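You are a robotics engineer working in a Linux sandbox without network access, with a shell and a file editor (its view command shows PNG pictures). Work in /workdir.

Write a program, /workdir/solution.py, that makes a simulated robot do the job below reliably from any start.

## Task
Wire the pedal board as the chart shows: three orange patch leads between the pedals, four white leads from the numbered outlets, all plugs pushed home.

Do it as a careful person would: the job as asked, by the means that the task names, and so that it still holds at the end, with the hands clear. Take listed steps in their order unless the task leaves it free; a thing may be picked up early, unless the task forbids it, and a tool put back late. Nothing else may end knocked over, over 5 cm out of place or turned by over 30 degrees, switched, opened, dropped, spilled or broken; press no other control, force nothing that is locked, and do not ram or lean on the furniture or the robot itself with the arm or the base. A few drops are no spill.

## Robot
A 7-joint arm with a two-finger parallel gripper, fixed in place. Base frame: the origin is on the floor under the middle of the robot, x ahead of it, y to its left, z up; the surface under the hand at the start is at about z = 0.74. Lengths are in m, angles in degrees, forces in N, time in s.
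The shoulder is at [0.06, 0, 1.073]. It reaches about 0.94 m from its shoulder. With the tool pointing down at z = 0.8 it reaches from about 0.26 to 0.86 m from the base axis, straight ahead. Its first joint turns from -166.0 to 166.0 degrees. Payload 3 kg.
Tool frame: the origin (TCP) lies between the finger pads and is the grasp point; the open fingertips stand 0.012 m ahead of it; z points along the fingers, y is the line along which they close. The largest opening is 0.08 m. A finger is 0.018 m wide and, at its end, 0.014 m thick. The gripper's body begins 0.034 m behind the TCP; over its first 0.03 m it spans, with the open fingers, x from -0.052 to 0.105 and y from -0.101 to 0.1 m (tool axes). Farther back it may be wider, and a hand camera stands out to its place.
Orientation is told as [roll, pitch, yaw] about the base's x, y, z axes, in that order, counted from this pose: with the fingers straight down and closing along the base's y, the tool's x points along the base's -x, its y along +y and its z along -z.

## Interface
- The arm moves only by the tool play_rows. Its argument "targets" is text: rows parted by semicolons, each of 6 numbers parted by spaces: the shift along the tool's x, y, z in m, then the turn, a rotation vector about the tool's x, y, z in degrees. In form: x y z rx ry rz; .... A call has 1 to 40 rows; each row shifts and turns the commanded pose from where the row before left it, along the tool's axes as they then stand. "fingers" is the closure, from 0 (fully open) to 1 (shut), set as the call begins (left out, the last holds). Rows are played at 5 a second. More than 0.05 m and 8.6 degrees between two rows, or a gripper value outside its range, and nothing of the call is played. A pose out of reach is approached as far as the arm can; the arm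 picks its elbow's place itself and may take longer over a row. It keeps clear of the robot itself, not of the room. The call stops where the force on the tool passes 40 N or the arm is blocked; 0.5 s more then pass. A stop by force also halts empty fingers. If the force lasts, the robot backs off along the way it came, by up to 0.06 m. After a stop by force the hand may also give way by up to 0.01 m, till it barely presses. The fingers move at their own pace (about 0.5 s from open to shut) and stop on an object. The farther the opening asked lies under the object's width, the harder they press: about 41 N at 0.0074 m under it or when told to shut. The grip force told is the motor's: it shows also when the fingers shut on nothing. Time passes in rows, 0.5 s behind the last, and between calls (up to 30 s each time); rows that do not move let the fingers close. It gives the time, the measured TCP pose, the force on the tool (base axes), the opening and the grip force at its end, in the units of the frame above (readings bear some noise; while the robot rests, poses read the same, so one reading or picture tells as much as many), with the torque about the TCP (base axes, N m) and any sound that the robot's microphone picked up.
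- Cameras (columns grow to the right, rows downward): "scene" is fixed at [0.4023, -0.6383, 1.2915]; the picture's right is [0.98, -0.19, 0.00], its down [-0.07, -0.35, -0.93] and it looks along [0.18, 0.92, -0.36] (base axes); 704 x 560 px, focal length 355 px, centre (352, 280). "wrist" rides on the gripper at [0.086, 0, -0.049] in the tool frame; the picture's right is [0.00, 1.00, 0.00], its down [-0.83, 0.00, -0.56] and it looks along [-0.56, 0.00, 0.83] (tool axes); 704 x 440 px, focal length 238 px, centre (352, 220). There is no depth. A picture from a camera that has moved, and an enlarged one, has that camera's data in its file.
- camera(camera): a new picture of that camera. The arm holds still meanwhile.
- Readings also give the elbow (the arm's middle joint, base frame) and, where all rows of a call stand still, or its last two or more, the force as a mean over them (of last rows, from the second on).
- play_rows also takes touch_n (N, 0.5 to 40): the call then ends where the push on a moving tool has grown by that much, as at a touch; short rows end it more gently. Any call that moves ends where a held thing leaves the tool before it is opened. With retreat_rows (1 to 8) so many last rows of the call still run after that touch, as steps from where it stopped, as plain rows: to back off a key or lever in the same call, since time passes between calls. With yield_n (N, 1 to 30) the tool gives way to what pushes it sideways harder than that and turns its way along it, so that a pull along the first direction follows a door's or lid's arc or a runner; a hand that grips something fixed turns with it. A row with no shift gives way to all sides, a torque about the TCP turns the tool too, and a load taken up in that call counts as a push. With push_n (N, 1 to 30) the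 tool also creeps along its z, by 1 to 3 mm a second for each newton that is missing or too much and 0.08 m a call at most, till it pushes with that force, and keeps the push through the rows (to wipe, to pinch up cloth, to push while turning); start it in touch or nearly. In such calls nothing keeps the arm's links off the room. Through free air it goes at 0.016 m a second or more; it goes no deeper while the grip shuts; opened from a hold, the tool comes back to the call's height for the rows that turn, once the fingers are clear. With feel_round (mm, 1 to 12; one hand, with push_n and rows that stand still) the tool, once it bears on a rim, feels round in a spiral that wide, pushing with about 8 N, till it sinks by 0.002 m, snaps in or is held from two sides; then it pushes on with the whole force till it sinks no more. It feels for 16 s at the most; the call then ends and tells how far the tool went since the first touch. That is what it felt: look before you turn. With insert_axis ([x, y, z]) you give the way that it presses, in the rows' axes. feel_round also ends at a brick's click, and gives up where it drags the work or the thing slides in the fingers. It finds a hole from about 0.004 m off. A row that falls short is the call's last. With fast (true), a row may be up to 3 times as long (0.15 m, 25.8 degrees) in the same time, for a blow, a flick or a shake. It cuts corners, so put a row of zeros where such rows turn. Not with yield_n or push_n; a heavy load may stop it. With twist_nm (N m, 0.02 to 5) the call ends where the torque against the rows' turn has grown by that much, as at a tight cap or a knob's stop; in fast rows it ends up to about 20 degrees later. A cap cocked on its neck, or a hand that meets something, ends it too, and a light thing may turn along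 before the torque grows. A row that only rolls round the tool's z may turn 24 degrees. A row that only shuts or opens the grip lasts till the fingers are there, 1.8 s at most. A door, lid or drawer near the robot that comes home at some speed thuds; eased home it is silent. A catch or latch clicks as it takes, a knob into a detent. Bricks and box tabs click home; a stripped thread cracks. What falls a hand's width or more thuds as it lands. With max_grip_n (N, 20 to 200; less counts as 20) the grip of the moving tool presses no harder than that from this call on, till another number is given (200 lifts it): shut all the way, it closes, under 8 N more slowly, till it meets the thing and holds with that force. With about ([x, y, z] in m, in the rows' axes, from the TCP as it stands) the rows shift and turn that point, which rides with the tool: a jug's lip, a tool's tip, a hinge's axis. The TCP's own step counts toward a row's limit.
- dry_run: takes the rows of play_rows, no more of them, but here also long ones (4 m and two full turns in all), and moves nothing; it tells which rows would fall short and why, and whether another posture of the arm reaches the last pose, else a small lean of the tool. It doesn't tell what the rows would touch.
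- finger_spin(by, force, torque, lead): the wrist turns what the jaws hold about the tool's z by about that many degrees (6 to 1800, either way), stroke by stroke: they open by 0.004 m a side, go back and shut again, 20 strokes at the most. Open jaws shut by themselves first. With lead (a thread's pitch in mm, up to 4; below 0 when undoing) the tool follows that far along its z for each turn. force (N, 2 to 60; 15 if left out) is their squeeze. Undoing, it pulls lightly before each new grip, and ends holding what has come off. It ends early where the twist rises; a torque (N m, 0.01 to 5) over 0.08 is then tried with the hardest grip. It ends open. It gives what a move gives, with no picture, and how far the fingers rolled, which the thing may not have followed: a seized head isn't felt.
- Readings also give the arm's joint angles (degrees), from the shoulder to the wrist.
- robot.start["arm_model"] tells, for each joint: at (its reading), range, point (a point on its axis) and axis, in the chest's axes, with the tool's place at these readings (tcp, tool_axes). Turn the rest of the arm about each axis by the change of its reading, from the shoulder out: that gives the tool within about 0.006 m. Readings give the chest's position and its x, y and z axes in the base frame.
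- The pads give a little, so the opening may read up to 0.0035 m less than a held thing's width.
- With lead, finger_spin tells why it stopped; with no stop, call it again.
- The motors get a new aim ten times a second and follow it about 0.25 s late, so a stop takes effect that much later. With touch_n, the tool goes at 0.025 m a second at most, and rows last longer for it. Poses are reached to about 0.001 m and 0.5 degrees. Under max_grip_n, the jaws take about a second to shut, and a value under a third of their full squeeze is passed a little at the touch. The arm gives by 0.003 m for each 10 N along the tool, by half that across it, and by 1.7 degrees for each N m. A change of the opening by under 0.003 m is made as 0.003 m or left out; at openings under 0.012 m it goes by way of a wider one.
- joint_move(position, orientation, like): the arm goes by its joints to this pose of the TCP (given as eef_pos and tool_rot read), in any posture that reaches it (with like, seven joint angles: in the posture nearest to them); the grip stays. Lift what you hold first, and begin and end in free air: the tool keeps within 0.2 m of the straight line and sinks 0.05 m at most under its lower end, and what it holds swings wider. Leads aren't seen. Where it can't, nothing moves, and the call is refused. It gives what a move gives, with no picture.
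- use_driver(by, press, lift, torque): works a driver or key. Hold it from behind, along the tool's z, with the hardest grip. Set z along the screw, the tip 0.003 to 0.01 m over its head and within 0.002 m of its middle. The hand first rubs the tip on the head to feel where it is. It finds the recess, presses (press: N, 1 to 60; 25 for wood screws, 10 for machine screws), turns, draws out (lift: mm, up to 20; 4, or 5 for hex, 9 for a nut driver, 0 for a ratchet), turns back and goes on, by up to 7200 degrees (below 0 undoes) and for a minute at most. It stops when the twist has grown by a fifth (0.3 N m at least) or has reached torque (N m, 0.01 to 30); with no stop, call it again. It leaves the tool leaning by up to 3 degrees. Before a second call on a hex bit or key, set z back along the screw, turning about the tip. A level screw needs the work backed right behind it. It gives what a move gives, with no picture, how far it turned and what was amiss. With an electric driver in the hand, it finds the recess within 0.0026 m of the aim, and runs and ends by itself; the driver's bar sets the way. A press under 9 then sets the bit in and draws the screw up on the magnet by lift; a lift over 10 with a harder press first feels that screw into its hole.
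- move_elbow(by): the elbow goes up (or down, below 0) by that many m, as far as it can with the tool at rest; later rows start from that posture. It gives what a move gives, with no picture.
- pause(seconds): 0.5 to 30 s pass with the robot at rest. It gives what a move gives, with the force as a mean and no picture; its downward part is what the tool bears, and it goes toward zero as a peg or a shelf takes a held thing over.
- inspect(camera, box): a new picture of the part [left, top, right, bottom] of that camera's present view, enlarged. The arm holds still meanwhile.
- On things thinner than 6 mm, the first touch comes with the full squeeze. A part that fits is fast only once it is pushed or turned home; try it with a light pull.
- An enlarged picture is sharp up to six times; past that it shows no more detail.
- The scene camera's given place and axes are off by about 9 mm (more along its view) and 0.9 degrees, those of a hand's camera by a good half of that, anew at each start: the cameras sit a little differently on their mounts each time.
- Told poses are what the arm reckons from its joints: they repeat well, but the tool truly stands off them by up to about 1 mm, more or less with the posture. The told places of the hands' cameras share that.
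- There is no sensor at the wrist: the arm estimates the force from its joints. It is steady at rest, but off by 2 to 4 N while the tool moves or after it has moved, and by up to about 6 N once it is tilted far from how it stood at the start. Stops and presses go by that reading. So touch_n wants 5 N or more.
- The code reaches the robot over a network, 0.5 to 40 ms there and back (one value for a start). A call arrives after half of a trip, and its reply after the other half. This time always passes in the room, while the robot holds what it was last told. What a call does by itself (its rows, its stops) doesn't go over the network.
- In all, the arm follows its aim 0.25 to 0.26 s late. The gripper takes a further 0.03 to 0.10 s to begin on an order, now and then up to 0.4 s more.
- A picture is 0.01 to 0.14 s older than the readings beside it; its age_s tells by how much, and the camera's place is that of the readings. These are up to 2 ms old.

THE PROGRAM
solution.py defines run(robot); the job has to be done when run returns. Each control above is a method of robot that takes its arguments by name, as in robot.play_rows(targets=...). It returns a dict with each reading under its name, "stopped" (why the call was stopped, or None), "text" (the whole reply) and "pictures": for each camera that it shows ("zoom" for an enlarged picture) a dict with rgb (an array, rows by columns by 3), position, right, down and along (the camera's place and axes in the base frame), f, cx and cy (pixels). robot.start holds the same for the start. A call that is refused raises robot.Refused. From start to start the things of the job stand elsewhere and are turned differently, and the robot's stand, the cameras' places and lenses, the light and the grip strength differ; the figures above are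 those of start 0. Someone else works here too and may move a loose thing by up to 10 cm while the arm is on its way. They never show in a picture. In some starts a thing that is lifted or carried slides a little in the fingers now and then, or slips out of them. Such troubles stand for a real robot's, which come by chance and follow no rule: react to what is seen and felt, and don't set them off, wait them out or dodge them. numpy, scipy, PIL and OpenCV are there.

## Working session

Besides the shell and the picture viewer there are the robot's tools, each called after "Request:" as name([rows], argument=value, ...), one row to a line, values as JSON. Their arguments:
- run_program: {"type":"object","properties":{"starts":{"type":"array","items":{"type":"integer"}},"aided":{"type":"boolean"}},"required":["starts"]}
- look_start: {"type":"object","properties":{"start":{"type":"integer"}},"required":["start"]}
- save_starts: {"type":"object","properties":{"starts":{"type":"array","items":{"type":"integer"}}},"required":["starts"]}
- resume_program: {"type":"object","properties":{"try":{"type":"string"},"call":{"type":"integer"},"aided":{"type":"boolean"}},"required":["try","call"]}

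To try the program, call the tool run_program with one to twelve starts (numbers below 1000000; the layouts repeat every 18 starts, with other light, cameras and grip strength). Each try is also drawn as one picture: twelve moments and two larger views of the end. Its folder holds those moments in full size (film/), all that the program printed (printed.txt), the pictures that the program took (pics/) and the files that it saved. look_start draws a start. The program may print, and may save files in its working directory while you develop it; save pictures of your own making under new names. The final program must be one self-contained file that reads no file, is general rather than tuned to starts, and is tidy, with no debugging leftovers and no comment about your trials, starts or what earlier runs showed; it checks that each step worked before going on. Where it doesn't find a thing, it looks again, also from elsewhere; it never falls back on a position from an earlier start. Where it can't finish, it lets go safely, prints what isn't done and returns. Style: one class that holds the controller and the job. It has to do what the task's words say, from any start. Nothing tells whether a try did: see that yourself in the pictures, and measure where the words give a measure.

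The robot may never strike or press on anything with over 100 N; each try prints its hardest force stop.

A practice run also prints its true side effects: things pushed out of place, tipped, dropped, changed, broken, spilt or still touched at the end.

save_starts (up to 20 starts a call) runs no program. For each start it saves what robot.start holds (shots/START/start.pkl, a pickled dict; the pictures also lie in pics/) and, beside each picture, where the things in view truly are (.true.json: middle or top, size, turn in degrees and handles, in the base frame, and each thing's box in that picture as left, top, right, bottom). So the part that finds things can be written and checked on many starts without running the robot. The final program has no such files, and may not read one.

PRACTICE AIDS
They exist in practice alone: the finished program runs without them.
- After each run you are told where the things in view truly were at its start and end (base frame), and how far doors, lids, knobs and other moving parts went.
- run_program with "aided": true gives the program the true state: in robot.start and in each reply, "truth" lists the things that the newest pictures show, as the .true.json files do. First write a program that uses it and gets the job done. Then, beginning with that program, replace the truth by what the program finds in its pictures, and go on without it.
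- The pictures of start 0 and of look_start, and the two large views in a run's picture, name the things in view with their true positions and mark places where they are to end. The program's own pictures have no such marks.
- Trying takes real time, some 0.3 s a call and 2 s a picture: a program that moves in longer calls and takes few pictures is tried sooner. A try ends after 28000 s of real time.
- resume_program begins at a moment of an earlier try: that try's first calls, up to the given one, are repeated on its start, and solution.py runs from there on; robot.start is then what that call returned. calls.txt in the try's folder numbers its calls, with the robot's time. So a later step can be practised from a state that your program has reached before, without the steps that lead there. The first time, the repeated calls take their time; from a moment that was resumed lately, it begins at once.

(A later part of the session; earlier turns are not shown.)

```bash
cd /workdir && cat src/50_grasp.py src/60_plug.py
```

```text
    # ------------------------------------------------------------------ taking a plug

    def stretch(self, position, axes):
        """How far the wrist is from the shoulder."""
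        wrist = position - 0.2104 * axes[:, 2] - self.to_board(self.shoulder, axes)[0]
        lengthwise = wrist @ axes[:, 2]
        return np.hypot(lengthwise, np.linalg.norm(wrist - lengthwise * axes[:, 2]) - 0.088)

    @staticmethod
    @functools.cache
    def hand_points(opening):
        """Points on the fingers and on the lower side of the hand, in the tool's frame."""
        x, share, z, side = grid([-0.0095, 0, 0.0095], np.linspace(0, 1, 5), np.linspace(FINGER_AHEAD, -0.03, 8), [-1, 1]).T
        thickness = np.interp(z, [-0.018, FINGER_AHEAD], [0.026, FINGER_THICK])
        body = [grid([-0.02, -0.01, 0, 0.01, 0.02], np.linspace(-0.1, 0.1, 41), [-0.036]),
                grid([-0.026, 0.026], np.linspace(-0.102, 0.102, 5), [-0.06]), grid([-0.053], [-0.035, 0, 0.035], [-0.044]),
                grid([0.097], [-0.02, 0.02], [-0.047]), grid([0.114], [-0.02, 0.02], [-0.07])]
        return np.vstack([np.column_stack([x, side * (opening / 2 + share * thickness), z])] + body)

    def headroom(self, position, axes, opening, from_above=True):
        """The least height of the hand above the board, the plugs in it and, for all but the fingers, the leads."""
        points = self.hand_points(opening)
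        x, y, z = (position + points @ axes.T).T
        ground = np.where(points[:, 2] > -0.033, -1.0, 0.012)
        for front, height in ((-0.01, 0.023), (-0.002, PEDAL_TOP + 0.001), (0.04, 0.09)):
            ground[(y > front) & (np.abs(x) < BOARD_HALF + 0.005)] = height
        for index in self.filled:
            shape = PLUGS[SOCKET_KINDS[index]]
            radius = np.select([y > -2 * shape.half - 0.002, y > -shape.half - shape.boot - STIFF_CORD],
                               [shape.radius + 0.001, 0.005], -1)
            near = (np.abs(x - SOCKET_X[index]) < radius) & (from_above | (z > SOCKET_Z - radius - 0.004))
            ground[near] = np.maximum(ground[near], SOCKET_Z + radius[near])
        return (z - ground).min()

    def socket_attitude(self, index, lean):
        """The tool's axes for pushing a plug into a socket, rolled as far as reach calls for."""
        side = np.sign(self.to_board(self.shoulder, np.eye(3))[0][0] - SOCKET_X[index])
        for roll in range(9):
            axes = attitude(0, lean, side * roll)
            if self.stretch(SOCKETS[index] - 0.015 * INTO, axes) < MAX_STRETCH:
                break
        return axes

    @staticmethod
    def standing(point, heading, lean):
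        """The pose in which the fingertips stand on the bench and close on a point that lies low over it."""
        slant = np.radians(lean)
        rise = FINGER_AHEAD * np.cos(slant) + FINGER_HALF_WIDTH * abs(np.sin(slant)) + 0.0003
        position = point - direction(heading) * (rise - MAP_Z) * np.tan(slant)
        return np.r_[position[:2], rise], attitude(heading, lean)

    def grasp_pose(self, plug, along, heading, lean):
        """The pose for closing on a place along a plug; it is raised as far as the plug is."""
        position, axes = self.standing(plug.at + along * direction(plug.heading), heading, lean)
        position[2] += max(0, plug.at[2] - 0.005 * np.sin(np.radians(plug.pitch)) - PLUGS[plug.kind].radius - 0.0015)
        return position, axes

    def clutter(self, bench, plug):
        """The places, one for each square millimetre, where low things other than a plug and its cord cover a map."""
        shape, forward = PLUGS[plug.kind], direction(plug.heading)
        middle, sight = self.seen_at(bench, plug.at), bench.eye - plug.at
        widening = np.hypot(1, sight @ np.cross(forward, UP) / sight[2])
        others = (cv2.erode(bench.covered, None) > 0.6).astype(np.uint8)
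        lines = [(plug.cord[:40], shape.cord + 0.001), (middle + np.outer([-shape.boot, 0], forward), 0.004),
                 (middle + np.outer([0.003 - shape.half, shape.half - 0.003], forward), shape.radius),
                 (middle + np.outer([0, shape.tip], forward), shape.pin)]
        for line, radius in lines + [(self.seen_at(bench, arch[arch[:, 2] > 0.025]), 0.005) for arch in self.arches.values()]:
            self.draw_on_map(bench, others, line, 0, 2 * (radius * widening + 0.001 + bench.cell))
        stride = round(0.001 / bench.cell)
        spots = np.argwhere(others[::stride, ::stride])[:, ::-1] * [0.001, -0.001] + bench.corner[:2]
        return spots[np.linalg.norm(spots - plug.at[:2], axis=1) < 0.3]

    @staticmethod
    def area_in(spots, point, heading, back, ahead, half_width):
        """How many of the places lie in a rectangle that is laid along a heading."""
        x, y = direction(heading)[:2]
        along, sideways = np.array([[x, y], [y, -x]]) @ (spots - point[:2]).T
        return np.count_nonzero((along > back) & (along < ahead) & (np.abs(sideways) < half_width))

    def area_under(self, spots, point, heading, opening):
        reach = FINGER_HALF_WIDTH + 0.0015
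        return self.area_in(spots, point, heading, -reach, reach, opening / 2 + FINGER_THICK + 0.001)

    def arch_room(self, places, axes, opening):
        """How far the nearest arching cord passes outside the fingertips, for each of some places of the hand."""
        x, y = direction(heading_of(-axes[:, 0]))[:2]
        points = np.vstack([np.ones((1, 3)), *self.arches.values()])
        gaps = np.abs((points - places[..., None, :])[..., :2] @ np.array([[x, y], [y, -x]]))
        return (gaps - [FINGER_HALF_WIDTH, opening / 2 + FINGER_THICK]).max(-1).min(-1)

    def strains_wire(self, start, position, axes, opening):
        """Whether fingers that come down inside the loop of a finished wire would pull it tight at a later pose."""
        x, y = direction(heading_of(-axes[:, 0]))[:2]
        corners = position[:2] + grid([-1, 1], [-1, 1]) * [FINGER_HALF_WIDTH, opening / 2 + FINGER_THICK] @ [[x, y], [y, -x]]
        for one, other in filter(self.filled.issuperset, self.wires):
            loop = np.float32(np.vstack([self.arches[one], self.arches[other][::-1]])[:, :2])
            if cv2.pointPolygonTest(loop, tuple(start[:2]), True) > -0.003:
                hull = cv2.convexHull(np.float32(np.vstack([corners, loop[[0, -1]]])))
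                if cv2.arcLength(hull, True) - np.linalg.norm(loop[0] - loop[-1]) > CORD_LENGTH - 0.02:
                    return True
        return False

    def plan_entry(self, position, axes, opening):
        """The way down to a pose, with its cost.  A cord that arches over it would hook on the pads if it got
        between them, so the fingers then come down shut at an entry beside it and push it off with their backs."""
        if self.arch_room(position, axes, opening) > 0 and self.headroom(position, axes, opening) > 0:
            return 0, None
        if self.headroom(position, axes, opening, from_above=False) > 0:
            offsets = grid(*[np.arange(-0.045, 0.046, 0.005)] * 2, [0])
            costs = 1.5 + 60 * np.linalg.norm(offsets, axis=1) + 900 * np.maximum(0.004 - self.arch_room(position + offsets, axes, 0), 0)
            for number in np.argsort(costs)[:25]:
                entry = position + offsets[number]
                if (self.stretch(entry, axes) < MAX_STRETCH + 0.003 and self.headroom(entry, axes, 0.002) > 0
                        and self.headroom((entry + position) / 2, axes, 0.002, from_above=False) > 0
                        and not self.strains_wire(entry, position, axes, opening)):
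                    return costs[number], entry
        return np.inf, None

    def plan_grasp(self, plug, spots, index, limit):
        """The cheapest way under a limit to take a plug for a socket.  Where cords are in the way, the fingers land
        beside them and push them off on their way along the plug; where the hand lacks room, they close askew."""
        shape, forward = PLUGS[plug.kind], direction(plug.heading)
        spots = spots[np.linalg.norm(spots - plug.at[:2], axis=1) < 0.1]
        wide = 2 * shape.radius + 0.008
        ways = [(abs(along + 0.002) * 150 + tight * 200 + abs(skew) / 12, along, along, skew,
                 wide / np.cos(np.radians(skew)) + 2 * FINGER_HALF_WIDTH * np.tan(np.radians(abs(skew))) - tight)
                for along in (-0.002, 0.001, -0.005, -0.008) for tight in (0, 0.003) for skew in (0, -12, 12, -24, 24, -36, 36)]
        astray = np.abs((plug.cord[:9, :2] - plug.at[:2]) @ np.cross(forward, UP)[:2]) > 0.0035
        straight = shape.boot + 0.005 * np.r_[astray, True].argmax()
        for place in np.arange(FINGER_HALF_WIDTH - straight, shape.tip + 0.03, 0.003):
            opening = wide - 0.002 if abs(place) < shape.half + 0.012 else 0.013 if place < shape.tip + 0.012 else 0.002
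            ways += [(2.5 + abs(place) * 60 + abs(along + 0.002) * 150, along, place, 0, opening) for along in (-0.002, -0.008)]
        ways = sorted((cost + min(self.area_under(spots, plug.at + place * forward, plug.heading + skew, opening) / 6, 10),
                       along, place, plug.heading + skew, opening) for cost, along, place, skew, opening in ways)
        ahead = self.area_in(spots, plug.at, plug.heading, 0, shape.tip + 0.005, shape.radius + 0.005)
        behind = self.area_in(spots, plug.at, plug.heading, -0.05, 0, shape.radius + 0.005)
        crossed = min(ahead / 20, 2) + min(behind / 20, 2) + min(ahead / 15, behind / 15, 4)
        best = Record(cost=limit, grasp=None)
        for lean in (0, 3, 6, 9, 12, 15, 18, 21, 24, -6, -12, -18):
            short = self.stretch(SOCKETS[index] - 0.015 * INTO, self.socket_attitude(index, lean - plug.pitch)) - MAX_STRETCH
            for cost, along, place, heading, opening in ways:
                cost += crossed + ((lean - plug.pitch) / 15) ** 2 + max(short, 0) * 400
                if cost >= best.cost or not LEANS[0] + 3 < lean - plug.pitch < LEANS[1] - 3:
                    break
                if not HEADINGS[0] <= heading <= HEADINGS[1]:
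                    continue
                grasp, landing = self.grasp_pose(plug, along, heading, lean), self.grasp_pose(plug, place, heading, lean)
                if self.stretch(*grasp) > MAX_STRETCH + 0.003 or self.headroom(*grasp, max(wide, opening), from_above=False) <= 0:
                    continue
                extra, entry = self.plan_entry(*landing, opening)
                start = landing[0] if entry is None else entry
                back = shape.tip + 0.005 if ahead > 8 or place < along - 0.004 else 0.012
                if cost + extra < best.cost and not self.strains_wire(start, grasp[0] - back * forward, grasp[1], wide - 0.008):
                    best = Record(cost=cost + extra, lean=lean, grasp=grasp, landing=landing, entry=entry, opening=opening,
                                  wide=wide, back=back)
        return best

    def look_close(self, plug, aside):
        """Finds a plug again from close above; returns it with the view and what lies round it, or None."""
        self.look_down(np.array([plug.at[0] + aside, min(plug.at[1], -0.06), 0.2]), -15)
        view = self.shoot_at(plug.at, 2.2)
        bench = self.map_bench([view], plug.at, (0.24, 0.2), 0.0005)
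        known = [end for lead in self.leads for end in lead.ends if end.match > 0 and end is not plug and end.socket is None]
        within, angle = (0.025, 30) if plug.match > 0 else (0.06, 70)
        for found in self.find_plugs(bench, [plug.kind]):
            if (np.linalg.norm(found.at - plug.at) < within and abs(wrap(found.heading - plug.heading)) < angle
                    and not any(end.kind == found.kind and np.linalg.norm(end.at - found.at) < 0.007 for end in known)):
                found.cord = self.trace_cord(bench, plug.kind, self.cord_end(bench, found), length=0.07)[0].trail
                return found, view, self.clutter(bench, found)
        return None

    def grip(self, kind):
        """Grips a plug with full force, but not so far that a cord alone would be crushed; tells whether it is held."""
        self.set_opening(2 * PLUGS[kind].radius - 0.0078)
        return self.holding(kind)

    def holding(self, kind):
        return -0.0036 < self.reading["finger_gap"] - 2 * PLUGS[kind].radius < 0.0005

    def rise(self, back=0.0):
        """Draws the open fingers back by that much and rises clear of the board."""
        position, axes = self.aimed()
        path = []
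        if back > 0.002:
            path = [position + 0.002 * UP, position + 0.002 * UP - back * direction(heading_of(-axes[:, 0]))]
        path.append(np.r_[([position] + path)[-1][:2], max(position[2] + 0.02, 0.1)])
        self.ease(*[(point, axes) for point in path])

    def let_go(self, opening=0.02, back=0.0):
        self.set_opening(max(opening, self.reading["finger_gap"] + 0.005))
        self.rise(back)

    def get_clear(self):
        """Takes the empty hand up by touch.  If a cord hangs on a finger, gives it slack and turns the hand so
        that it can slide off."""
        low, axes = self.aimed()
        for heading, opening in ((0, 0.002), (80, 0.06), (-75, 0.06), (120, 0.06), (0, 0.06)):
            if not self.wary or self.ease((np.array([low[0], min(low[1], -0.12), 0.24]), axes)):
                break
            low = np.array([low[0], max(low[1], -0.11), 0.1])
            self.move((low, axes))
            axes = attitude(heading)
            self.travel((low, axes), opening=opening)
        self.wary = False

    def land(self, position, axes, opening=None, entry=None):
        """Lowers the fingers to a pose, by touch wherever they could meet something; tells whether they got near it."""
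        near = self.arch_room(position, axes, 0.03) < 0.008
        self.wary |= near
        first = position if entry is None else entry + SKIM * UP
        if entry is not None:
            self.travel((entry + 0.06 * UP, axes), opening=0.002)
        self.move((np.r_[first[:2], position[2] + 0.06], axes), (np.r_[first[:2], max(first[2] + 0.024, 0.062 * near)], axes),
                  opening=opening if entry is None else None)
        self.move((first, axes), touch_n=9)
        if entry is not None:
            self.move((position + SKIM * UP, axes), touch_n=9)
            if np.linalg.norm(self.pose()[0] - position - SKIM * UP) > 0.004:
                return False
            self.set_opening(opening)
            if self.reading["finger_gap"] < opening - 0.003:
                self.set_opening(0.002)
                return False
            self.move((position, axes), touch_n=9)
        return self.pose()[0][2] < position[2] + 0.007

    def grasp_limit(self, index):
        """The cost up to which a grasp for a socket is tried; it grows as easier ways fail."""
        return 8 + 2 * min(self.attempts["take", index] + self.attempts["tug", index], 5)

    def take(self, plug, index):
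        """Grasps a plug that lies on the bench and lifts it; returns how it is held, or None."""
< truncated lines 233-269 >
... plug that is in the hand on the bench and lets go of it."""
        if self.holding(kind):
            here, level = self.aimed()
            self.travel((np.array([here[0], min(here[1], -0.05 - PLUGS[kind].tip), CARRY_Z]), level),
                        (np.r_[position[:2], CARRY_Z], axes))
            self.land(position + 0.002 * UP, axes)
        self.let_go()

    def draw_out(self, kind, back):
        """Draws a grasped plug backward from under what lies across its pin or hangs over it, and then up.
        Tells whether nothing held it back."""
        position, axes = self.aimed()
        forward = direction(heading_of(-axes[:, 0]))
        low = position - back * forward + 0.005 * UP
        tip = low + PLUGS[kind].tip * forward
        overhung = any(abs(SOCKET_X[index] - tip[0]) < 0.025 for index in self.filled)
        low[1] -= max(tip[1] + (0.06 if overhung else 0.02), 0)
        return self.ease((low, axes), (np.r_[low[:2], CARRY_Z], axes)) or not self.holding(kind)

    # ------------------------------------------------------------------ freeing a plug

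    def plan_pinches(self, plug, spots):
        """The places along a plug's cord where the fingers can pinch it, each in its cheapest way."""
        for number, (x, y, heading) in list(enumerate(plug.cord))[:36:2]:
            point, ways = np.array([x, y, 0.0]), []
            crossings = min(self.area_in(spots, point, heading, -0.03, 0.03, 0.008) / 40, 2)
            for skew, lean in itertools.product((0, -25, 25), (0, 12, 24)):
                facing = wrap(heading + skew + (180 if abs(wrap(heading + skew - 15)) > 90 else 0))
                ways.append((self.area_under(spots, point, facing, PINCH) / 5 + abs(skew) / 20 + lean / 15, facing, lean))
            for cost, facing, lean in sorted(ways):
                pose = self.standing(point, facing, lean)
                extra, entry = self.plan_entry(*pose, PINCH) if self.stretch(*pose) < MAX_STRETCH else (np.inf, None)
                if extra < 5:
                    yield Record(cost=cost + extra + crossings, run=0.005 * number, point=point, heading=heading + 180,
                                 facing=facing, lean=lean, pose=pose, entry=entry)
                    break

    def plan_tug(self, plug, other):
        """Where to pinch a plug's cord and where to drag it, so that the plug comes to lie in the open."""
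        shape, spots = PLUGS[plug.kind], self.clutter(self.bench, plug)
        jitter, plans = np.random.default_rng(self.setbacks), []
        for pinch in self.plan_pinches(plug, spots):
            for way, distance in itertools.product(range(90, 271, 22), (0.04, 0.06, 0.08, 0.11)):
                goal = pinch.point + distance * direction(way)
                heading = heading_of(plug.at - goal)
                laid = goal + (pinch.run + shape.boot) * direction(heading)
                moved = (plug.at - laid) @ direction(heading)
                taut = other.socket is not None and (
                    np.linalg.norm(goal - other.at + shape.boot * INTO) > CORD_LENGTH - pinch.run - 0.04)
                if taut or moved < 0.025 or goal[1] < -0.33 or not self.on_top(laid + grid([-0.02, 0.02], [-0.05, 0], [0])).all():
                    continue
                cost = pinch.cost + 12 * pinch.run + 10 * distance + 25 * max(laid[1] + 0.22, 0) + jitter.random()
                cost += min(self.area_in(spots, laid, heading, -0.025, shape.tip, 0.03) / 60, 5) + max(abs(heading - 15) - 50, 0) / 10
                cost += self.area_in(spots, pinch.point, way, 0.01, distance + 0.01, 0.018) / 50
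                facing = np.clip(pinch.facing + np.clip(wrap(heading - pinch.heading), -45, 45), HEADINGS[0], 105)
                plans.append(Record(cost=cost, pinch=pinch.pose, entry=pinch.entry, release=self.standing(goal, facing, pinch.lean)))
        for plan in sorted(plans, key=lambda plan: plan.cost):
            start = plan.pinch[0] if plan.entry is None else plan.entry
            if self.headroom(*plan.release, PINCH) > 0 and not self.strains_wire(start, *plan.release, PINCH):
                return plan
        return None

    def tug(self, plug, other):
        """Drags a plug that cannot be taken where it lies to a better place, by its cord."""
        plan = self.plan_tug(plug, other)
        if plan is None:
            return
        position, axes = plan.pinch
        self.travel((position + 0.12 * UP, axes), (position + 0.06 * UP, axes), opening=PINCH)
        if self.land(position, axes, PINCH, plan.entry):
            self.set_opening(2 * PLUGS[plug.kind].cord - 0.0012)
            goal, turned = plan.release
            if self.move((position + 0.01 * UP, axes), (goal + 0.01 * UP, turned), touch_n=7):
                self.move((goal + 0.004 * UP, turned))
            self.set_opening(PINCH)
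        self.wary = True
        self.rise()

    # ------------------------------------------------------------------ plugging in

    def carry(self, held, *poses):
        """Moves with a plug in the hand and tells whether it has come along freely."""
        return self.holding(held.kind) and self.ease(*poses) and self.holding(held.kind)

    def sight(self, held, index, spread):
        """Measures the plug in the hand, near where it is thought to be, and the socket if it shows."""
        position, axes = self.pose()
        view = self.shoot_at(position + axes @ (held.at - [0.01, 0, 0]), 3.2)
        pixel = self.spot_socket(view, index, 0.0035)
        return self.fit_held(view, held, spread), None if pixel is None else cast(view, pixel, SOCKETS[index], UP)

    def fit_to_push(self, held, index):
        """Whether the plug's pose in the hand is known and leaves the hand room at the socket."""
        axes = self.socket_attitude(index, held.lean)
        position = self.seated(index).at - axes @ held.at
        return held.match > 0.36 and LEANS[0] < held.lean < LEANS[1] and self.headroom(position - 0.002 * INTO, axes, 0.012) > -0.002

    def line_up(self, held, index):
        """Brings a plug before a socket and measures both, from afar and again from near.  Returns how it is
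        held and the socket's place, or None."""
        shape = PLUGS[held.kind]
        side = 1 if self.pose()[0][0] > SOCKET_X[index] else -1
        for look, (aside, back) in enumerate(((0.012 * side, 0.1), (-0.012 * side, 0.115), (0.02 * side, 0.11))):
            if not self.carry(held, (np.array([SOCKET_X[index] + aside, -back - shape.half, CARRY_Z]), attitude())):
                return None
            held, socket = self.sight(held, index, (0.003, 0.0006, 0.0018, 11))
            if not self.fit_to_push(held, index) or (socket is None and look < 2):
                continue
            socket = SOCKETS[index] if socket is None else socket
            level = self.socket_attitude(index, held.lean)
            near = socket - max(shape.tip + 0.025, 0.058) * INTO - level @ held.at
            if not self.carry(held, (np.r_[near[:2], CARRY_Z - 0.008] - 0.012 * INTO, level), (near, level)):
                return None
            again, nearer = self.sight(held, index, (0.0012, 0.0005, 0.0008, 3))
            if np.linalg.norm(again.at - held.at) < 0.002 and abs(again.lean - held.lean) < 3 and again.match > 0.7 * held.match:
                held.at, held.lean = (again.at + held.at) / 2, (again.lean + held.lean) / 2
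                return held, socket if nearer is None else nearer
            position, axes = self.aimed()
            self.carry(held, (np.r_[position[:2], CARRY_Z - 0.008] - 0.012 * INTO, axes))
        return None

    def feed(self, position, axes, limit):
        """Moves toward the board by touch; tells whether the way was free."""
        for _ in range(3):
            if self.move((position, axes), touch_n=limit) or self.force()[1] < -7:
                break
        return self.force()[1] > -7

    def press(self, position, axes, overruns):
        """Presses toward the board, step by step past a place, until a plug snaps; then eases off.  The hand
        follows the plug sideways, so that it doesn't bind."""
        for overrun in overruns:
            position = np.r_[self.pose()[0][0], position[1:]]
            self.move((position + overrun * INTO, axes), touch_n=38)
            if self.snapped or self.force()[1] < -37:
                break
        self.move((np.array([position[0], self.pose()[0][1] - 0.0005, position[2]]), axes))

    def shove(self, index, socket, axes):
        """With the fingers loosely round a plug in its socket, grips its boot and presses its body from behind.
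        Tells whether there is a plug."""
        shape = PLUGS[SOCKET_KINDS[index]]
        behind = socket - 2 * shape.half * INTO - axes @ [-FINGER_HALF_WIDTH, 0, 0.007]
        behind[1] -= 0.005 * max(axes[1, 2], 0)
        self.travel((behind - 0.008 * INTO, axes))
        out = self.fit_seated(self.shoot_at(socket - 0.015 * INTO, 3.2), index)
        if out is None:
            return False
        self.move((behind - (socket[1] + out + 0.004) * INTO, axes))
        self.set_opening(0.0035)
        self.press(behind + max(0.002 - socket[1] - out, 0) * INTO, axes, np.arange(0.002, 0.0141, 0.003))
        self.set_opening(2 * shape.radius + 0.005)
        return True

    def push_in(self, held, index, socket):
        """Feeds a plug into its socket and pushes until it snaps; tells whether it found the hole."""
        shape = PLUGS[held.kind]
        pin = shape.tip - shape.half
        axes = self.socket_attitude(index, held.lean)
        mouth = socket - shape.tip * INTO - axes @ held.at
        self.snapped = False
        if self.feed(mouth - 0.004 * INTO, axes, 8):
            mouth = mouth - 0.7 * (self.pose()[0] - self.aimed()[0]) * [1, 0, 1]
            self.feed(mouth + (0.004 + 0.3 * pin) * INTO, axes, 11)
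        if self.pose()[0][1] < mouth[1] + 0.002 and not self.snapped:
            return False
        self.press(mouth + pin * INTO, axes, (0.003, 0.006, 0.008))
        self.set_opening(2 * shape.radius + 0.005)
        for _ in range(2):
            if not self.snapped and not self.shove(index, socket, axes):
                return True
        self.filled.add(index)
        if self.snapped:
            self.home.add(index)
        return True

    def insert(self, held, index):
        """Pushes the plug that is in the hand into a socket, or else puts it back; tells whether it is in."""
        for up in (0, 0, 0.0012, -0.0012):
            lined = self.line_up(held, index)
            if lined is None:
                break
            held, socket = lined
            if self.push_in(held, index, socket + up * UP):
                self.rise()
                return index in self.filled
            position, axes = self.aimed()
            self.move((position - 0.025 * INTO, axes))
        self.put_down(held.kind, *self.source)
        return False

    def plug_in(self, plug, index):
        """Takes a plug from the bench and pushes it into a socket; tells whether it is in."""
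        held = self.take(plug, index)
        slipped = held is not None and not self.holding(held.kind)
        if held is not None and self.insert(held, index):
            vars(plug).update(vars(self.seated(index)))
            return True
        self.attempts["take", index] += not slipped
        return False

    def bare_place(self, index):
        """A bare place on the bench, well behind a socket."""
        places = grid(np.arange(-0.3, 0.301, 0.01), np.arange(-0.22, -0.15, 0.01), [0])
        under = self.on_map(self.bench, np.maximum(self.bench.covered, ~self.bench.top),
                            places[:, None] + grid(np.linspace(-0.03, 0.03, 15), np.linspace(-0.03, 0.04, 15), [0]), 1)
        wish = np.array([1.2 * SOCKET_X[index], -0.2, 0])
        return places[np.argmin(under.mean(1) + np.linalg.norm(places - wish, axis=1))]

    def pull_out(self, index, out=0.0):
        """Draws a plug that stands out by that much out of its socket; returns how it is held, or None."""
        plug = self.seated(index)
        shape = PLUGS[plug.kind]
        lean = next((lean for lean in range(0, 16, 3) if self.stretch(plug.at, self.socket_attitude(index, lean)) < MAX_STRETCH), 15)
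        axes = self.socket_attitude(index, lean)
        held = Record(kind=plug.kind, at=np.array([0, 0, 0.006]), lean=lean)
        position = plug.at - out * INTO - axes @ held.at
        self.travel((position + 0.1 * UP, axes), (position + 0.06 * UP, axes), opening=2 * shape.radius + 0.006)
        if self.land(position, axes) and self.grip(plug.kind):
            for back in (0.004, 0.008, 0.012, shape.tip - shape.half + 0.02):
                self.move((position - back * INTO, axes), touch_n=38)
        if not self.holding(plug.kind):
            self.let_go()
            return None
        self.filled.discard(index)
        self.home.discard(index)
        self.source = self.standing(self.bare_place(index), 0, lean)
        return held

    def lay_back(self, index):
        """Pulls a plug out and lays it down farther back, which draws its lead away from the board."""
        held = self.pull_out(index)
        if held is not None:
            self.put_down(held.kind, *self.source)

    def stands_out(self, indices):
        """How far the plugs in some neighbouring sockets stand out, with None for each that isn't there.
        Those that don't look home get a second and a third look."""
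        outs, middle = dict.fromkeys(indices), SOCKET_X[indices].mean()
        for aside, back in ((0, 0.04), (0.025, 0.03), (-0.025, 0.05)):
            doubtful = [index for index, out in outs.items() if out is None or out > SEATED_WITHIN]
            if doubtful:
                self.travel((np.array([middle + aside, -back, 0.13]), attitude()), opening=FULL_OPENING)
                view = self.shoot_at(np.array([middle, -0.02, SOCKET_Z]), 2.2)
                for index in doubtful:
                    seen = [out for out in (outs[index], self.fit_seated(view, index)) if out is not None]
                    outs[index] = min(seen, default=None)
        return outs

    def check_seats(self, indices):
        """Looks at the plugs in some sockets and puts those in anew that aren't home; tells whether all were."""
        faults = {}
        for group in np.array_split(np.arange(16), 4):
            group = [index for index in group if index in indices]
            if group:
                faults.update({index: out for index, out in self.stands_out(group).items()
                               if out is None or out > SEATED_WITHIN or index not in self.home})
        for index, out in faults.items():
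            self.home.discard(index)
            if out is None:
                self.filled.discard(index)
                continue
            held = self.pull_out(index, max(out, 0))
            if held is not None:
                self.insert(held, index)
        return not faults
```

```bash
cd /workdir && sed -n 228,275p src/50_grasp.py; cat src/70_job.py; cat devjob.py; cat tmp/devsol.py
```

```text
        """The cost up to which a grasp for a socket is tried; it grows as easier ways fail."""
        return 8 + 2 * min(self.attempts["take", index] + self.attempts["tug", index], 5)

    def take(self, plug, index):
        """Grasps a plug that lies on the bench and lifts it; returns how it is held, or None."""
        tries = self.attempts["take", index]
        found = self.look_close(plug, (0, -0.04, 0.04)[tries % 3])
        if found is None:
            return None
        plug, view, spots = found
        limit = self.grasp_limit(index)
        plan = self.plan_grasp(plug, spots, index, limit + 2)
        if plan.grasp is None:
            return None
        self.travel((plan.grasp[0] + 0.065 * UP, plan.grasp[1]), opening=plan.opening)
        plug = self.fit_lying([view, self.shoot_at(plug.at, 2.5)], plug)
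        plan = self.plan_grasp(plug, spots, index, limit)
        if plug.match < 0.25 or plan.grasp is None:
            return None
        (position, axes), landing = plan.grasp, plan.landing[0]
        clear = 0.0016 * UP * (np.linalg.norm(position - landing) > 0.001)
        there = self.land(landing + clear, axes, plan.opening, plan.entry)
        if there and clear.any():
            self.set_opening(plan.wide)
            self.move((position + clear, axes), touch_n=12)
            there = np.linalg.norm(self.pose()[0] - position) < 0.008
            if there:
                self.move((self.aimed()[0] - clear, axes), touch_n=9)
        taken_at = self.pose()[0]
        if not (there and self.grip(plug.kind)):
            if there:
                self.set_opening(plan.wide)
            self.rise((taken_at - landing) @ direction(plug.heading))
            return None
        self.source = taken_at - plan.back * direction(plug.heading), axes
        if not self.draw_out(plug.kind, plan.back):
            self.put_down(plug.kind, *self.source)
            return None
        return Record(kind=plug.kind, at=(plug.at - taken_at) @ axes * [1, 0, 1], lean=plan.lean - plug.pitch)

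    def put_down(self, kind, position, axes):
        """Lays the plug that is in the hand on the bench and lets go of it."""
        if self.holding(kind):
            here, level = self.aimed()
            self.travel((np.array([here[0], min(here[1], -0.05 - PLUGS[kind].tip), CARRY_Z]), level),
                        (np.r_[position[:2], CARRY_Z], axes))
            self.land(position + 0.002 * UP, axes)
        self.let_go()
    # ------------------------------------------------------------------ choosing the order

    @staticmethod
    def lie(ends, cord=None):
        """Points along a lead with these plugs, as (x, y, how much they hinder a grasp, extra room that they need).
        Unless its cord is given, that is taken to be the hairpin into which it springs."""
        shape = PLUGS[ends[0].kind]
        ways = np.array([direction(end.heading)[:2] for end in ends])
        boots = np.array([end.at[:2] for end in ends]) - shape.boot * ways
        if cord is None:
            chord = boots[1] - boots[0]
            back = unit(chord[::-1] * [1, -1])
            bend = boots.mean(0) - back * np.sign(back @ ways.sum(0)) * np.sqrt(max(0.16 ** 2 - chord @ chord / 4, 0))
            share = np.linspace(0, 1, 18)[:, None]
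            cord = np.vstack([boot + (share * share - share) * 0.12 * way + share * share * (bend - boot)
                              for boot, way in zip(boots, ways)])
        fixed = any(end.socket is not None for end in ends)
        parts = [(cord[:, :2], 6 if fixed else 2.5, 0)]
        for end, way in zip(ends, ways):
            body = end.at[:2] + np.linspace(-shape.boot, shape.tip, 7)[:, None] * way
            parts.append((body, 4, 0.004) if end.socket is None else (body, 14, 0.02))
        return np.vstack([np.column_stack([points, np.tile(rest, (len(points), 1))]) for points, *rest in parts])

    @staticmethod
    def hindrance(plug, line, blur):
        """What it costs to grasp a plug next to a lead."""
        x, y = direction(plug.heading)[:2]
        along, sideways = np.abs(np.array([[x, y], [y, -x]]) @ (line[:, :2] - plug.at[:2]).T)
        gaps = np.hypot(np.maximum(along - 0.01, 0), np.maximum(sideways - 0.012 - line[:, 3], 0))
        return float((line[:, 2] * np.exp(-(gaps / blur) ** 2)).max())

    def landing(self, plug, other, index):
        """Where a lead's other plug comes to lie when its first goes into a socket: the springy cord pushes it
        aside and ahead, and turns it away from that socket."""
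        side, back = np.sign(other.at[0] - plug.at[0]), -plug.at[1] - 0.075
        spread = 0.075 + 0.35 * back if plug.kind == "patch" else np.clip(0.05 + 0.55 * back, 0.04, 0.1)
        apart = side * (other.at[0] - SOCKET_X[index])
        push = 0.012 * np.logaddexp(0, (spread - apart) / 0.012) - max(apart - 0.28, 0)
        at = other.at + [side * push, min(max(push, 0), -0.045 - other.at[1]), 0]
        veer = min(250 * (apart + push) - 350 * at[1] - 19, 85)
        return Record(kind=plug.kind, at=at, heading=-side * veer, socket=None)

    def outermost(self, x):
        """Whether a plug that lies there is out of the way of all wires."""
        used = SOCKET_X[np.ravel(self.wires)]
        return not used.min() - 0.025 < x < used.max() + 0.025

    def scripts(self, lead, wire):
        """The ways to make a wire of a lead, each a list of steps."""
        made = self.lie([self.seated(index) for index in wire])

        def last_step(plug, other, index, blur):
            return Record(plug=plug, other=other, index=index, fee=0, after=made, blur=blur,
                          wait=0.3 if self.outermost(plug.at[0]) else 2.5)

        scripts = []
        for (plug, other), (first, second) in itertools.product((lead.ends, lead.ends[::-1]), (wire, wire[::-1])):
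            if plug.socket == first:
                scripts.append([last_step(other, plug, second, 0.01)])
            elif plug.socket is None and other.socket is None:
                side, lands = np.sign(other.at[0] - plug.at[0]), self.landing(plug, other, first)
                closing = side * (SOCKET_X[first] - plug.at[0])
                ahead = lands.at + np.outer([-0.02, 0, 0.02], direction(lands.heading))
                fee = 130 * max(closing - 0.01, 0) + 20 * abs(closing)
                fee += (2 + 20 * np.ptp(SOCKET_X[list(wire)])) * ((first == wire[0]) != (side > 0))
                fee += 8 * (1 - self.on_top(ahead).mean())
                fee += max(HEADINGS[0] + 10 - lands.heading, 0) / 5 + 6 * self.attempts["lay back", second]
                scripts.append([Record(plug=plug, other=other, index=first, fee=fee, blur=0.01, wait=0,
                                       after=self.lie([self.seated(first), lands])), last_step(lands, None, second, 0.018)])
        return scripts

    def remedy(self, step):
        """The cheapest way to go about a step right now, and its cost."""
        plug, begun = step.plug, step.other.socket is not None
        take = 6.5
        if plug.match > 0:
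            plan = self.plan_grasp(plug, self.clutter(self.bench, plug), step.index, self.grasp_limit(step.index))
            take = plan.cost + 20 * max(0.65 - plug.match, 0) + 8 * (plan.grasp is None)
        ways = (("take", take, 4), ("tug", 7 if begun else 5.5, 2), ("lay back", 14 if begun else np.inf, 6))
        return min((cost + rise * self.attempts[what, step.index], what) for what, cost, rise in ways)

    def next_step(self):
        """Anneals an order of all that is left in which few plugs get buried; returns its first step, or None."""
        made = [self.lie([self.seated(index) for index in wire], np.vstack([self.arches[index] for index in wire]))
                for wire in self.wires if self.filled.issuperset(wire)]
        lines = [self.lie(lead.ends, lead.ends[0].cord if lead.trace < 40 else None) for lead in self.leads]
        options = [{wire: self.scripts(lead, wire) for wire in self.wires if SOCKET_KINDS[wire[0]] == lead.kind
                    and self.filled.intersection(wire) == {end.socket for end in lead.ends} - {None}} for lead in self.leads]
        known = {}

        def once(function, *things):
            key = (function, *map(id, things))
            if key not in known:
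                known[key] = function(*things)
            return known[key]

        def beside(step, line):
            return self.hindrance(step.plug, line, step.blur)

        def beside_made(step):
            return sum(beside(step, line) for line in made)

        def total(order, picks):
            left, lying, cost = [list(options[number][wire][way]) for number, (wire, way) in enumerate(picks)], list(lines), 0
            for place, number in enumerate(order):
                step, lying[number] = left[number].pop(0), None
                cost += step.fee + sum(steps[0].wait for other, steps in enumerate(left) if steps and other != number)
                if place == 0:
                    cost += once(self.remedy, step)[0]
                else:
                    cost += 1 + once(beside_made, step) + sum(once(beside, step, line) for line in lying if line is not None)
                lying[number] = step.after
            return cost

        def vary(order, picks):
            order, picks, number = list(order), list(picks), random.integers(len(picks))
            chance = random.random()
            if chance < 0.5:
                wire = list(options[number])[random.integers(len(options[number]))]
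                picks = [(picks[number][0], random.integers(4)) if old == wire else (old, way) for old, way in picks]
                picks[number] = wire, random.integers(len(options[number][wire]))
            if chance > 0.7:
                order.insert(random.integers(len(order)), order.pop(random.integers(len(order))))
            elif chance > 0.35:
                rest = [other for other in order if other != number]
                place = random.integers(len(rest) + 1)
                order = rest[:place] + [number] * order.count(number) + rest[place:]
            return order, picks

        if not self.leads:
            return None
        random, picks = np.random.default_rng(0), []
        for wires in options:
            picks.append((next(wire for wire in wires if wire not in dict(picks)), 0))
        plan = [number for number, (wire, _) in enumerate(picks) for _ in options[number][wire][0]], picks
        cost = total(*plan)
        best = cost, plan
        for heat in np.tile(np.geomspace(4, 0.1, 250 * len(plan[0])), 4):
            trial = vary(*plan)
            trial_cost = total(*trial)
            if trial_cost < cost + heat * random.exponential():
                cost, plan = trial_cost, trial
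                best = min(best, (cost, plan))
        order, picks = best[1]
        step = options[order[0]][picks[order[0]][0]][picks[order[0]][1]][0]
        step.cost, step.what = once(self.remedy, step)
        return step

    # ------------------------------------------------------------------ the job

    def do_step(self, step):
        """Carries out a step and tells whether a plug went in."""
        if step.what == "take":
            return self.plug_in(step.plug, step.index)
        if step.what == "tug":
            self.tug(step.plug, step.other)
        else:
            self.lay_back(step.other.socket)
        self.attempts[step.what, step.index] += 1
        self.attempts["take", step.index] = min(self.attempts["take", step.index], 1)
        return False

    def wire_board(self):
        """Makes all wires; returns what stood in the way, or None once every plug has been seen to be home."""
        if not any(self.survey_board() for _ in range(3)):
            return "the pedal board was not found"
        if not self.read_chart():
            return "the chart could not be read"
        latest = None
        while self.setbacks < MAX_SETBACKS:
            if not self.look_over((0, 0.12, -0.12)[self.setbacks % 3]):
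                return "the pedal board was lost from view"
            untraced = any(latest in wire for wire in self.wires if self.filled.issuperset(wire) and wire not in self.traced)
            if untraced and self.attempts["trace", latest] < 3:
                self.attempts["trace", latest] += 1
                if self.attempts["trace", latest] == 3:
                    self.lay_back(latest)
            elif len(self.filled) == 2 * len(self.wires):
                if self.check_seats(self.filled):
                    return None
            else:
                step = self.next_step()
                if step is not None and self.do_step(step):
                    latest = step.index
                    if latest in self.home or (self.look_over() and self.check_seats({latest})):
                        continue
            self.setbacks += 1
        return "too many attempts failed"

    def withdraw(self):
        """Lays down what the hand may still hold and takes the open hand clear of the board."""
        kind = next((kind for kind in PLUGS if self.holding(kind)), None)
        if kind is not None and self.source is not None and self.pose()[0][2] > 0.06:
            self.put_down(kind, *self.source)
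        else:
            self.let_go()
        if self.names is not None:
            self.get_clear()
            self.look_down(OVERVIEW, -22, opening=FULL_OPENING)

    def run(self):
        try:
            trouble = self.wire_board()
        except self.robot.Refused as refusal:
            trouble = f"the robot refused a move ({refusal})"
            self.aim = self.measured_in_base()
        self.withdraw()
        print("All plugs are home." if trouble is None else f"Not done: {trouble}.")
        for wire in self.wires:
            state = "not wired" if not self.home.issuperset(wire) else "wired" if wire in self.traced else "cord not confirmed"
            print(f"{SOCKET_NAMES[wire[0]]} to {SOCKET_NAMES[wire[1]]}: {state}")


def run(robot):
    PedalBoardJob(robot).run()
import sys,time,pickle,json,os,inspect; sys.path.insert(0,'/workdir')
from core import *
import core
np.set_printoptions(precision=2,suppress=True,linewidth=200)
SKIP=('time','eef_pos','tool_rot','contact_force','moment','finger_gap','grip_force','joint angles','elbow','chest position','chest axes','mean force',"joints allow a turn about the tool's z of",'stops so far')
def fp(p): return '%s(%.0f,%.0f,%.1f|%.0f%s m%.2f)'%(p.kind[:2],*(p.at*1e3),p.heading,',%.0f'%p.pitch if p.pitch else '',p.match) if getattr(p,'socket',None) is None else 'S%d'%p.socket
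def fh(h): return 'held(%.1f,%.1f,%.1f lean %.1f m%.2f)'%(*(h.at*1e3),h.lean,getattr(h,'match',0))
def caller(skip):
    f=sys._getframe(2)
    while f.f_code.co_name in skip: f=f.f_back
    return f.f_code.co_name
class Spy:
    def __init__(s,robot): s.r=robot; s.start=robot.start; s.truth=None; s.Refused=robot.Refused
    def __getattr__(s,n):
        def call(**k):
            r=getattr(s.r,n)(**k)
            if n in('camera','inspect'): s.truth=r.get('truth')
            return r
        return call
class Dev(PedalBoardJob):
    KEEP=('home','traced','arches','filled','names','leads','wires','dheld','dplug','dindex','attempts','setbacks')
    def __init__(s,robot):
        super().__init__(Spy(robot)); s.t0=time.time(); s.f=open('log.txt','w'); s.nshot=0
    def say(s,*a):
        print(*a,file=s.f,flush=True)
    def play(s,rows,goal,opening=None,**o):
        t=time.time(); ok=super().play(rows,goal,opening=opening,**o); r=s.reading
        p,R=s.pose()
        extra=[l[:60] for l in r['text'].split('\n') if l.split(':')[0] not in SKIP]
        s.say('    [%s] t%.0f n%d'%(caller(('move','ease','<genexpr>','travel','set_opening','play','carry','look_down')),r['time'],len(rows)),'at',(p*1e3).round(1),'err',((p-goal[0])*1e3).round(1),'%.1f'%np.degrees(Rotation.from_matrix(R@goal[1].T).magnitude()),'F',s.force().round(0),'gap %.1f'%(r['finger_gap']*1e3),'q4 %.0f'%r['joint angles'][3],*([o] if o else []),*extra,'r%.0f'%(time.time()-t))
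        return ok
    def shoot(s,box=None):
        v=super().shoot(box); who=caller(('shoot_at','<listcomp>'))
        rec=dict(picture=v.picture,who=who,board=s.board.copy(),mount=s.mount.copy(),truth=s.robot.truth or [],reading={k:x for k,x in s.reading.items() if k not in('pictures','truth')},
                 state=pickle.dumps({k:x for k,x in s.__dict__.items() if k in s.KEEP}))
        pickle.dump(rec,open('s%03d.pkl'%s.nshot,'wb')); s.say('    shot',s.nshot,who); s.nshot+=1
        return v
    def survey_board(s):
        r=super().survey_board(); s.say('SURVEY',r,s.board*[1e3,1e3,1e3,1],s.mount[:3]*1e3,np.degrees(s.mount[3:])); return r
    def look_over(s,*a):
        r=super().look_over(*a); s.say('OVER s%d'%(s.nshot-3),' '.join('%s-%s:%.0f'%(fp(l.ends[0]),fp(l.ends[1]),l.trace) for l in s.leads),'' if r else 'FAILED'); return r
    def follow_board(s,picture):
        sh=s.name_shifts(s.view_of(picture)); b=s.board.copy(); r=super().follow_board(picture)
        if not r: s.say('BOARD moved',None if sh is None else (sh*1e3).round(1).tolist(),(s.board-b)*[1e3,1e3,1e3,1])
        return r
    def next_step(s):
        t=time.time(); r=super().next_step()
        if r is None: s.say('STEP none'); return r
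        s.dindex=r.index
        s.say('STEP',r.what,fp(r.plug),'->',r.index,'cost %.1f'%r.cost,'s%d'%s.nshot,'cpu %.1f'%(time.time()-t)); return r
    def plug_in(s,plug,index):
        r=super().plug_in(plug,index); s.say('RESULT',index,r,'t %.0f real %.0f'%(s.reading['time'],time.time()-s.t0)); return r
    def look_close(s,plug,*a):
        r=super().look_close(plug,*a); s.say('  close',r and fp(r[0])); return r
    def fit_lying(s,*a,**k):
        r=super().fit_lying(*a,**k); s.say('  lying',fp(r)); return r
    def plan_grasp(s,p,*a):
        r=super().plan_grasp(p,*a)
        if caller(())=='take': s.say('  plan',r.grasp and 'cost %.1f lean %d skew %.0f slide %.0f open %.0f back %.0f'%(r.cost,r.lean,wrap(heading_of(-r.grasp[1][:,0])-p.heading),(r.grasp[0]-r.landing[0])@direction(p.heading)*1e3,r.opening*1e3,r.back*1e3)+('' if r.entry is None else ' ENTRY %s'%((r.entry-r.landing[0])[:2]*1e3).round()))
        return r
    def plan_tug(s,*a):
        r=super().plan_tug(*a); s.say('  tug',r and 'cost %.1f from %s %.0f to %s %.0f'%(r.cost,(r.pinch[0]*1e3).round(),heading_of(-r.pinch[1][:,0]),(r.release[0]*1e3).round(),heading_of(-r.release[1][:,0]))); return r
    def take(s,*a):
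        r=super().take(*a); s.dheld=r; s.say('  take',r and fh(r),'gap %.1f'%(s.reading['finger_gap']*1e3)); return r
    def line_up(s,held,index):
        r=super().line_up(held,index)
        s.say('  lined',r and (fh(r[0]),((r[1]-SOCKETS[index])*1e3).round(1).tolist()))
        if r: s.dheld=r[0]
        return r
    def sight(s,held,index,*a):
        r=super().sight(held,index,*a); s.say('  sight',fh(r[0]),None if r[1] is None else ((r[1]-SOCKETS[index])*1e3).round(1).tolist()); return r
    def push_in(s,held,index,socket):
        r=super().push_in(held,index,socket); s.say('  push',r,'home' if index in s.home else 'NOT HOME','filled' if index in s.filled else 'EMPTY'); return r
    def fit_seated(s,view,index):
        r=super().fit_seated(view,index); s.say('  seated',index,r if r is None else '%.1f'%(r*1e3)); return r
    def pull_out(s,index,*a):
        r=super().pull_out(index,*a); s.say('  pull',index,r is not None); return r
    def chart_wires(s,view):
        r=super().chart_wires(view); s.say('CHART s%d'%(s.nshot-1),r); return r
    def check_seats(s,idx):
        s.say('SEATS s%d'%s.nshot,sorted(idx)); r=super().check_seats(idx); s.say('CHECKED',r); return r
    def run(s):
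        import io,contextlib
        o=io.StringIO()
        with contextlib.redirect_stdout(o): super().run()
        s.say('DONE',len(s.home),s.setbacks,dict(+s.attempts)); print(o.getvalue().split('\n')[0],'home',len(s.home),'traced',len(s.traced),'setbacks',s.setbacks)
    def restore(s,run,n):
        rec=pickle.load(open('/workdir/runs/%s/s%03d.pkl'%(run,n),'rb')); s.board=rec['board']; s.mount=rec['mount']; s.__dict__.update(pickle.loads(rec['state']))
        s.survey_board=lambda: True; s.read_chart=lambda: True
import sys; sys.path.insert(0,'/workdir')
from devjob import *
core.MAX_SETBACKS=14
def run(robot):
    Dev(robot).run()
```

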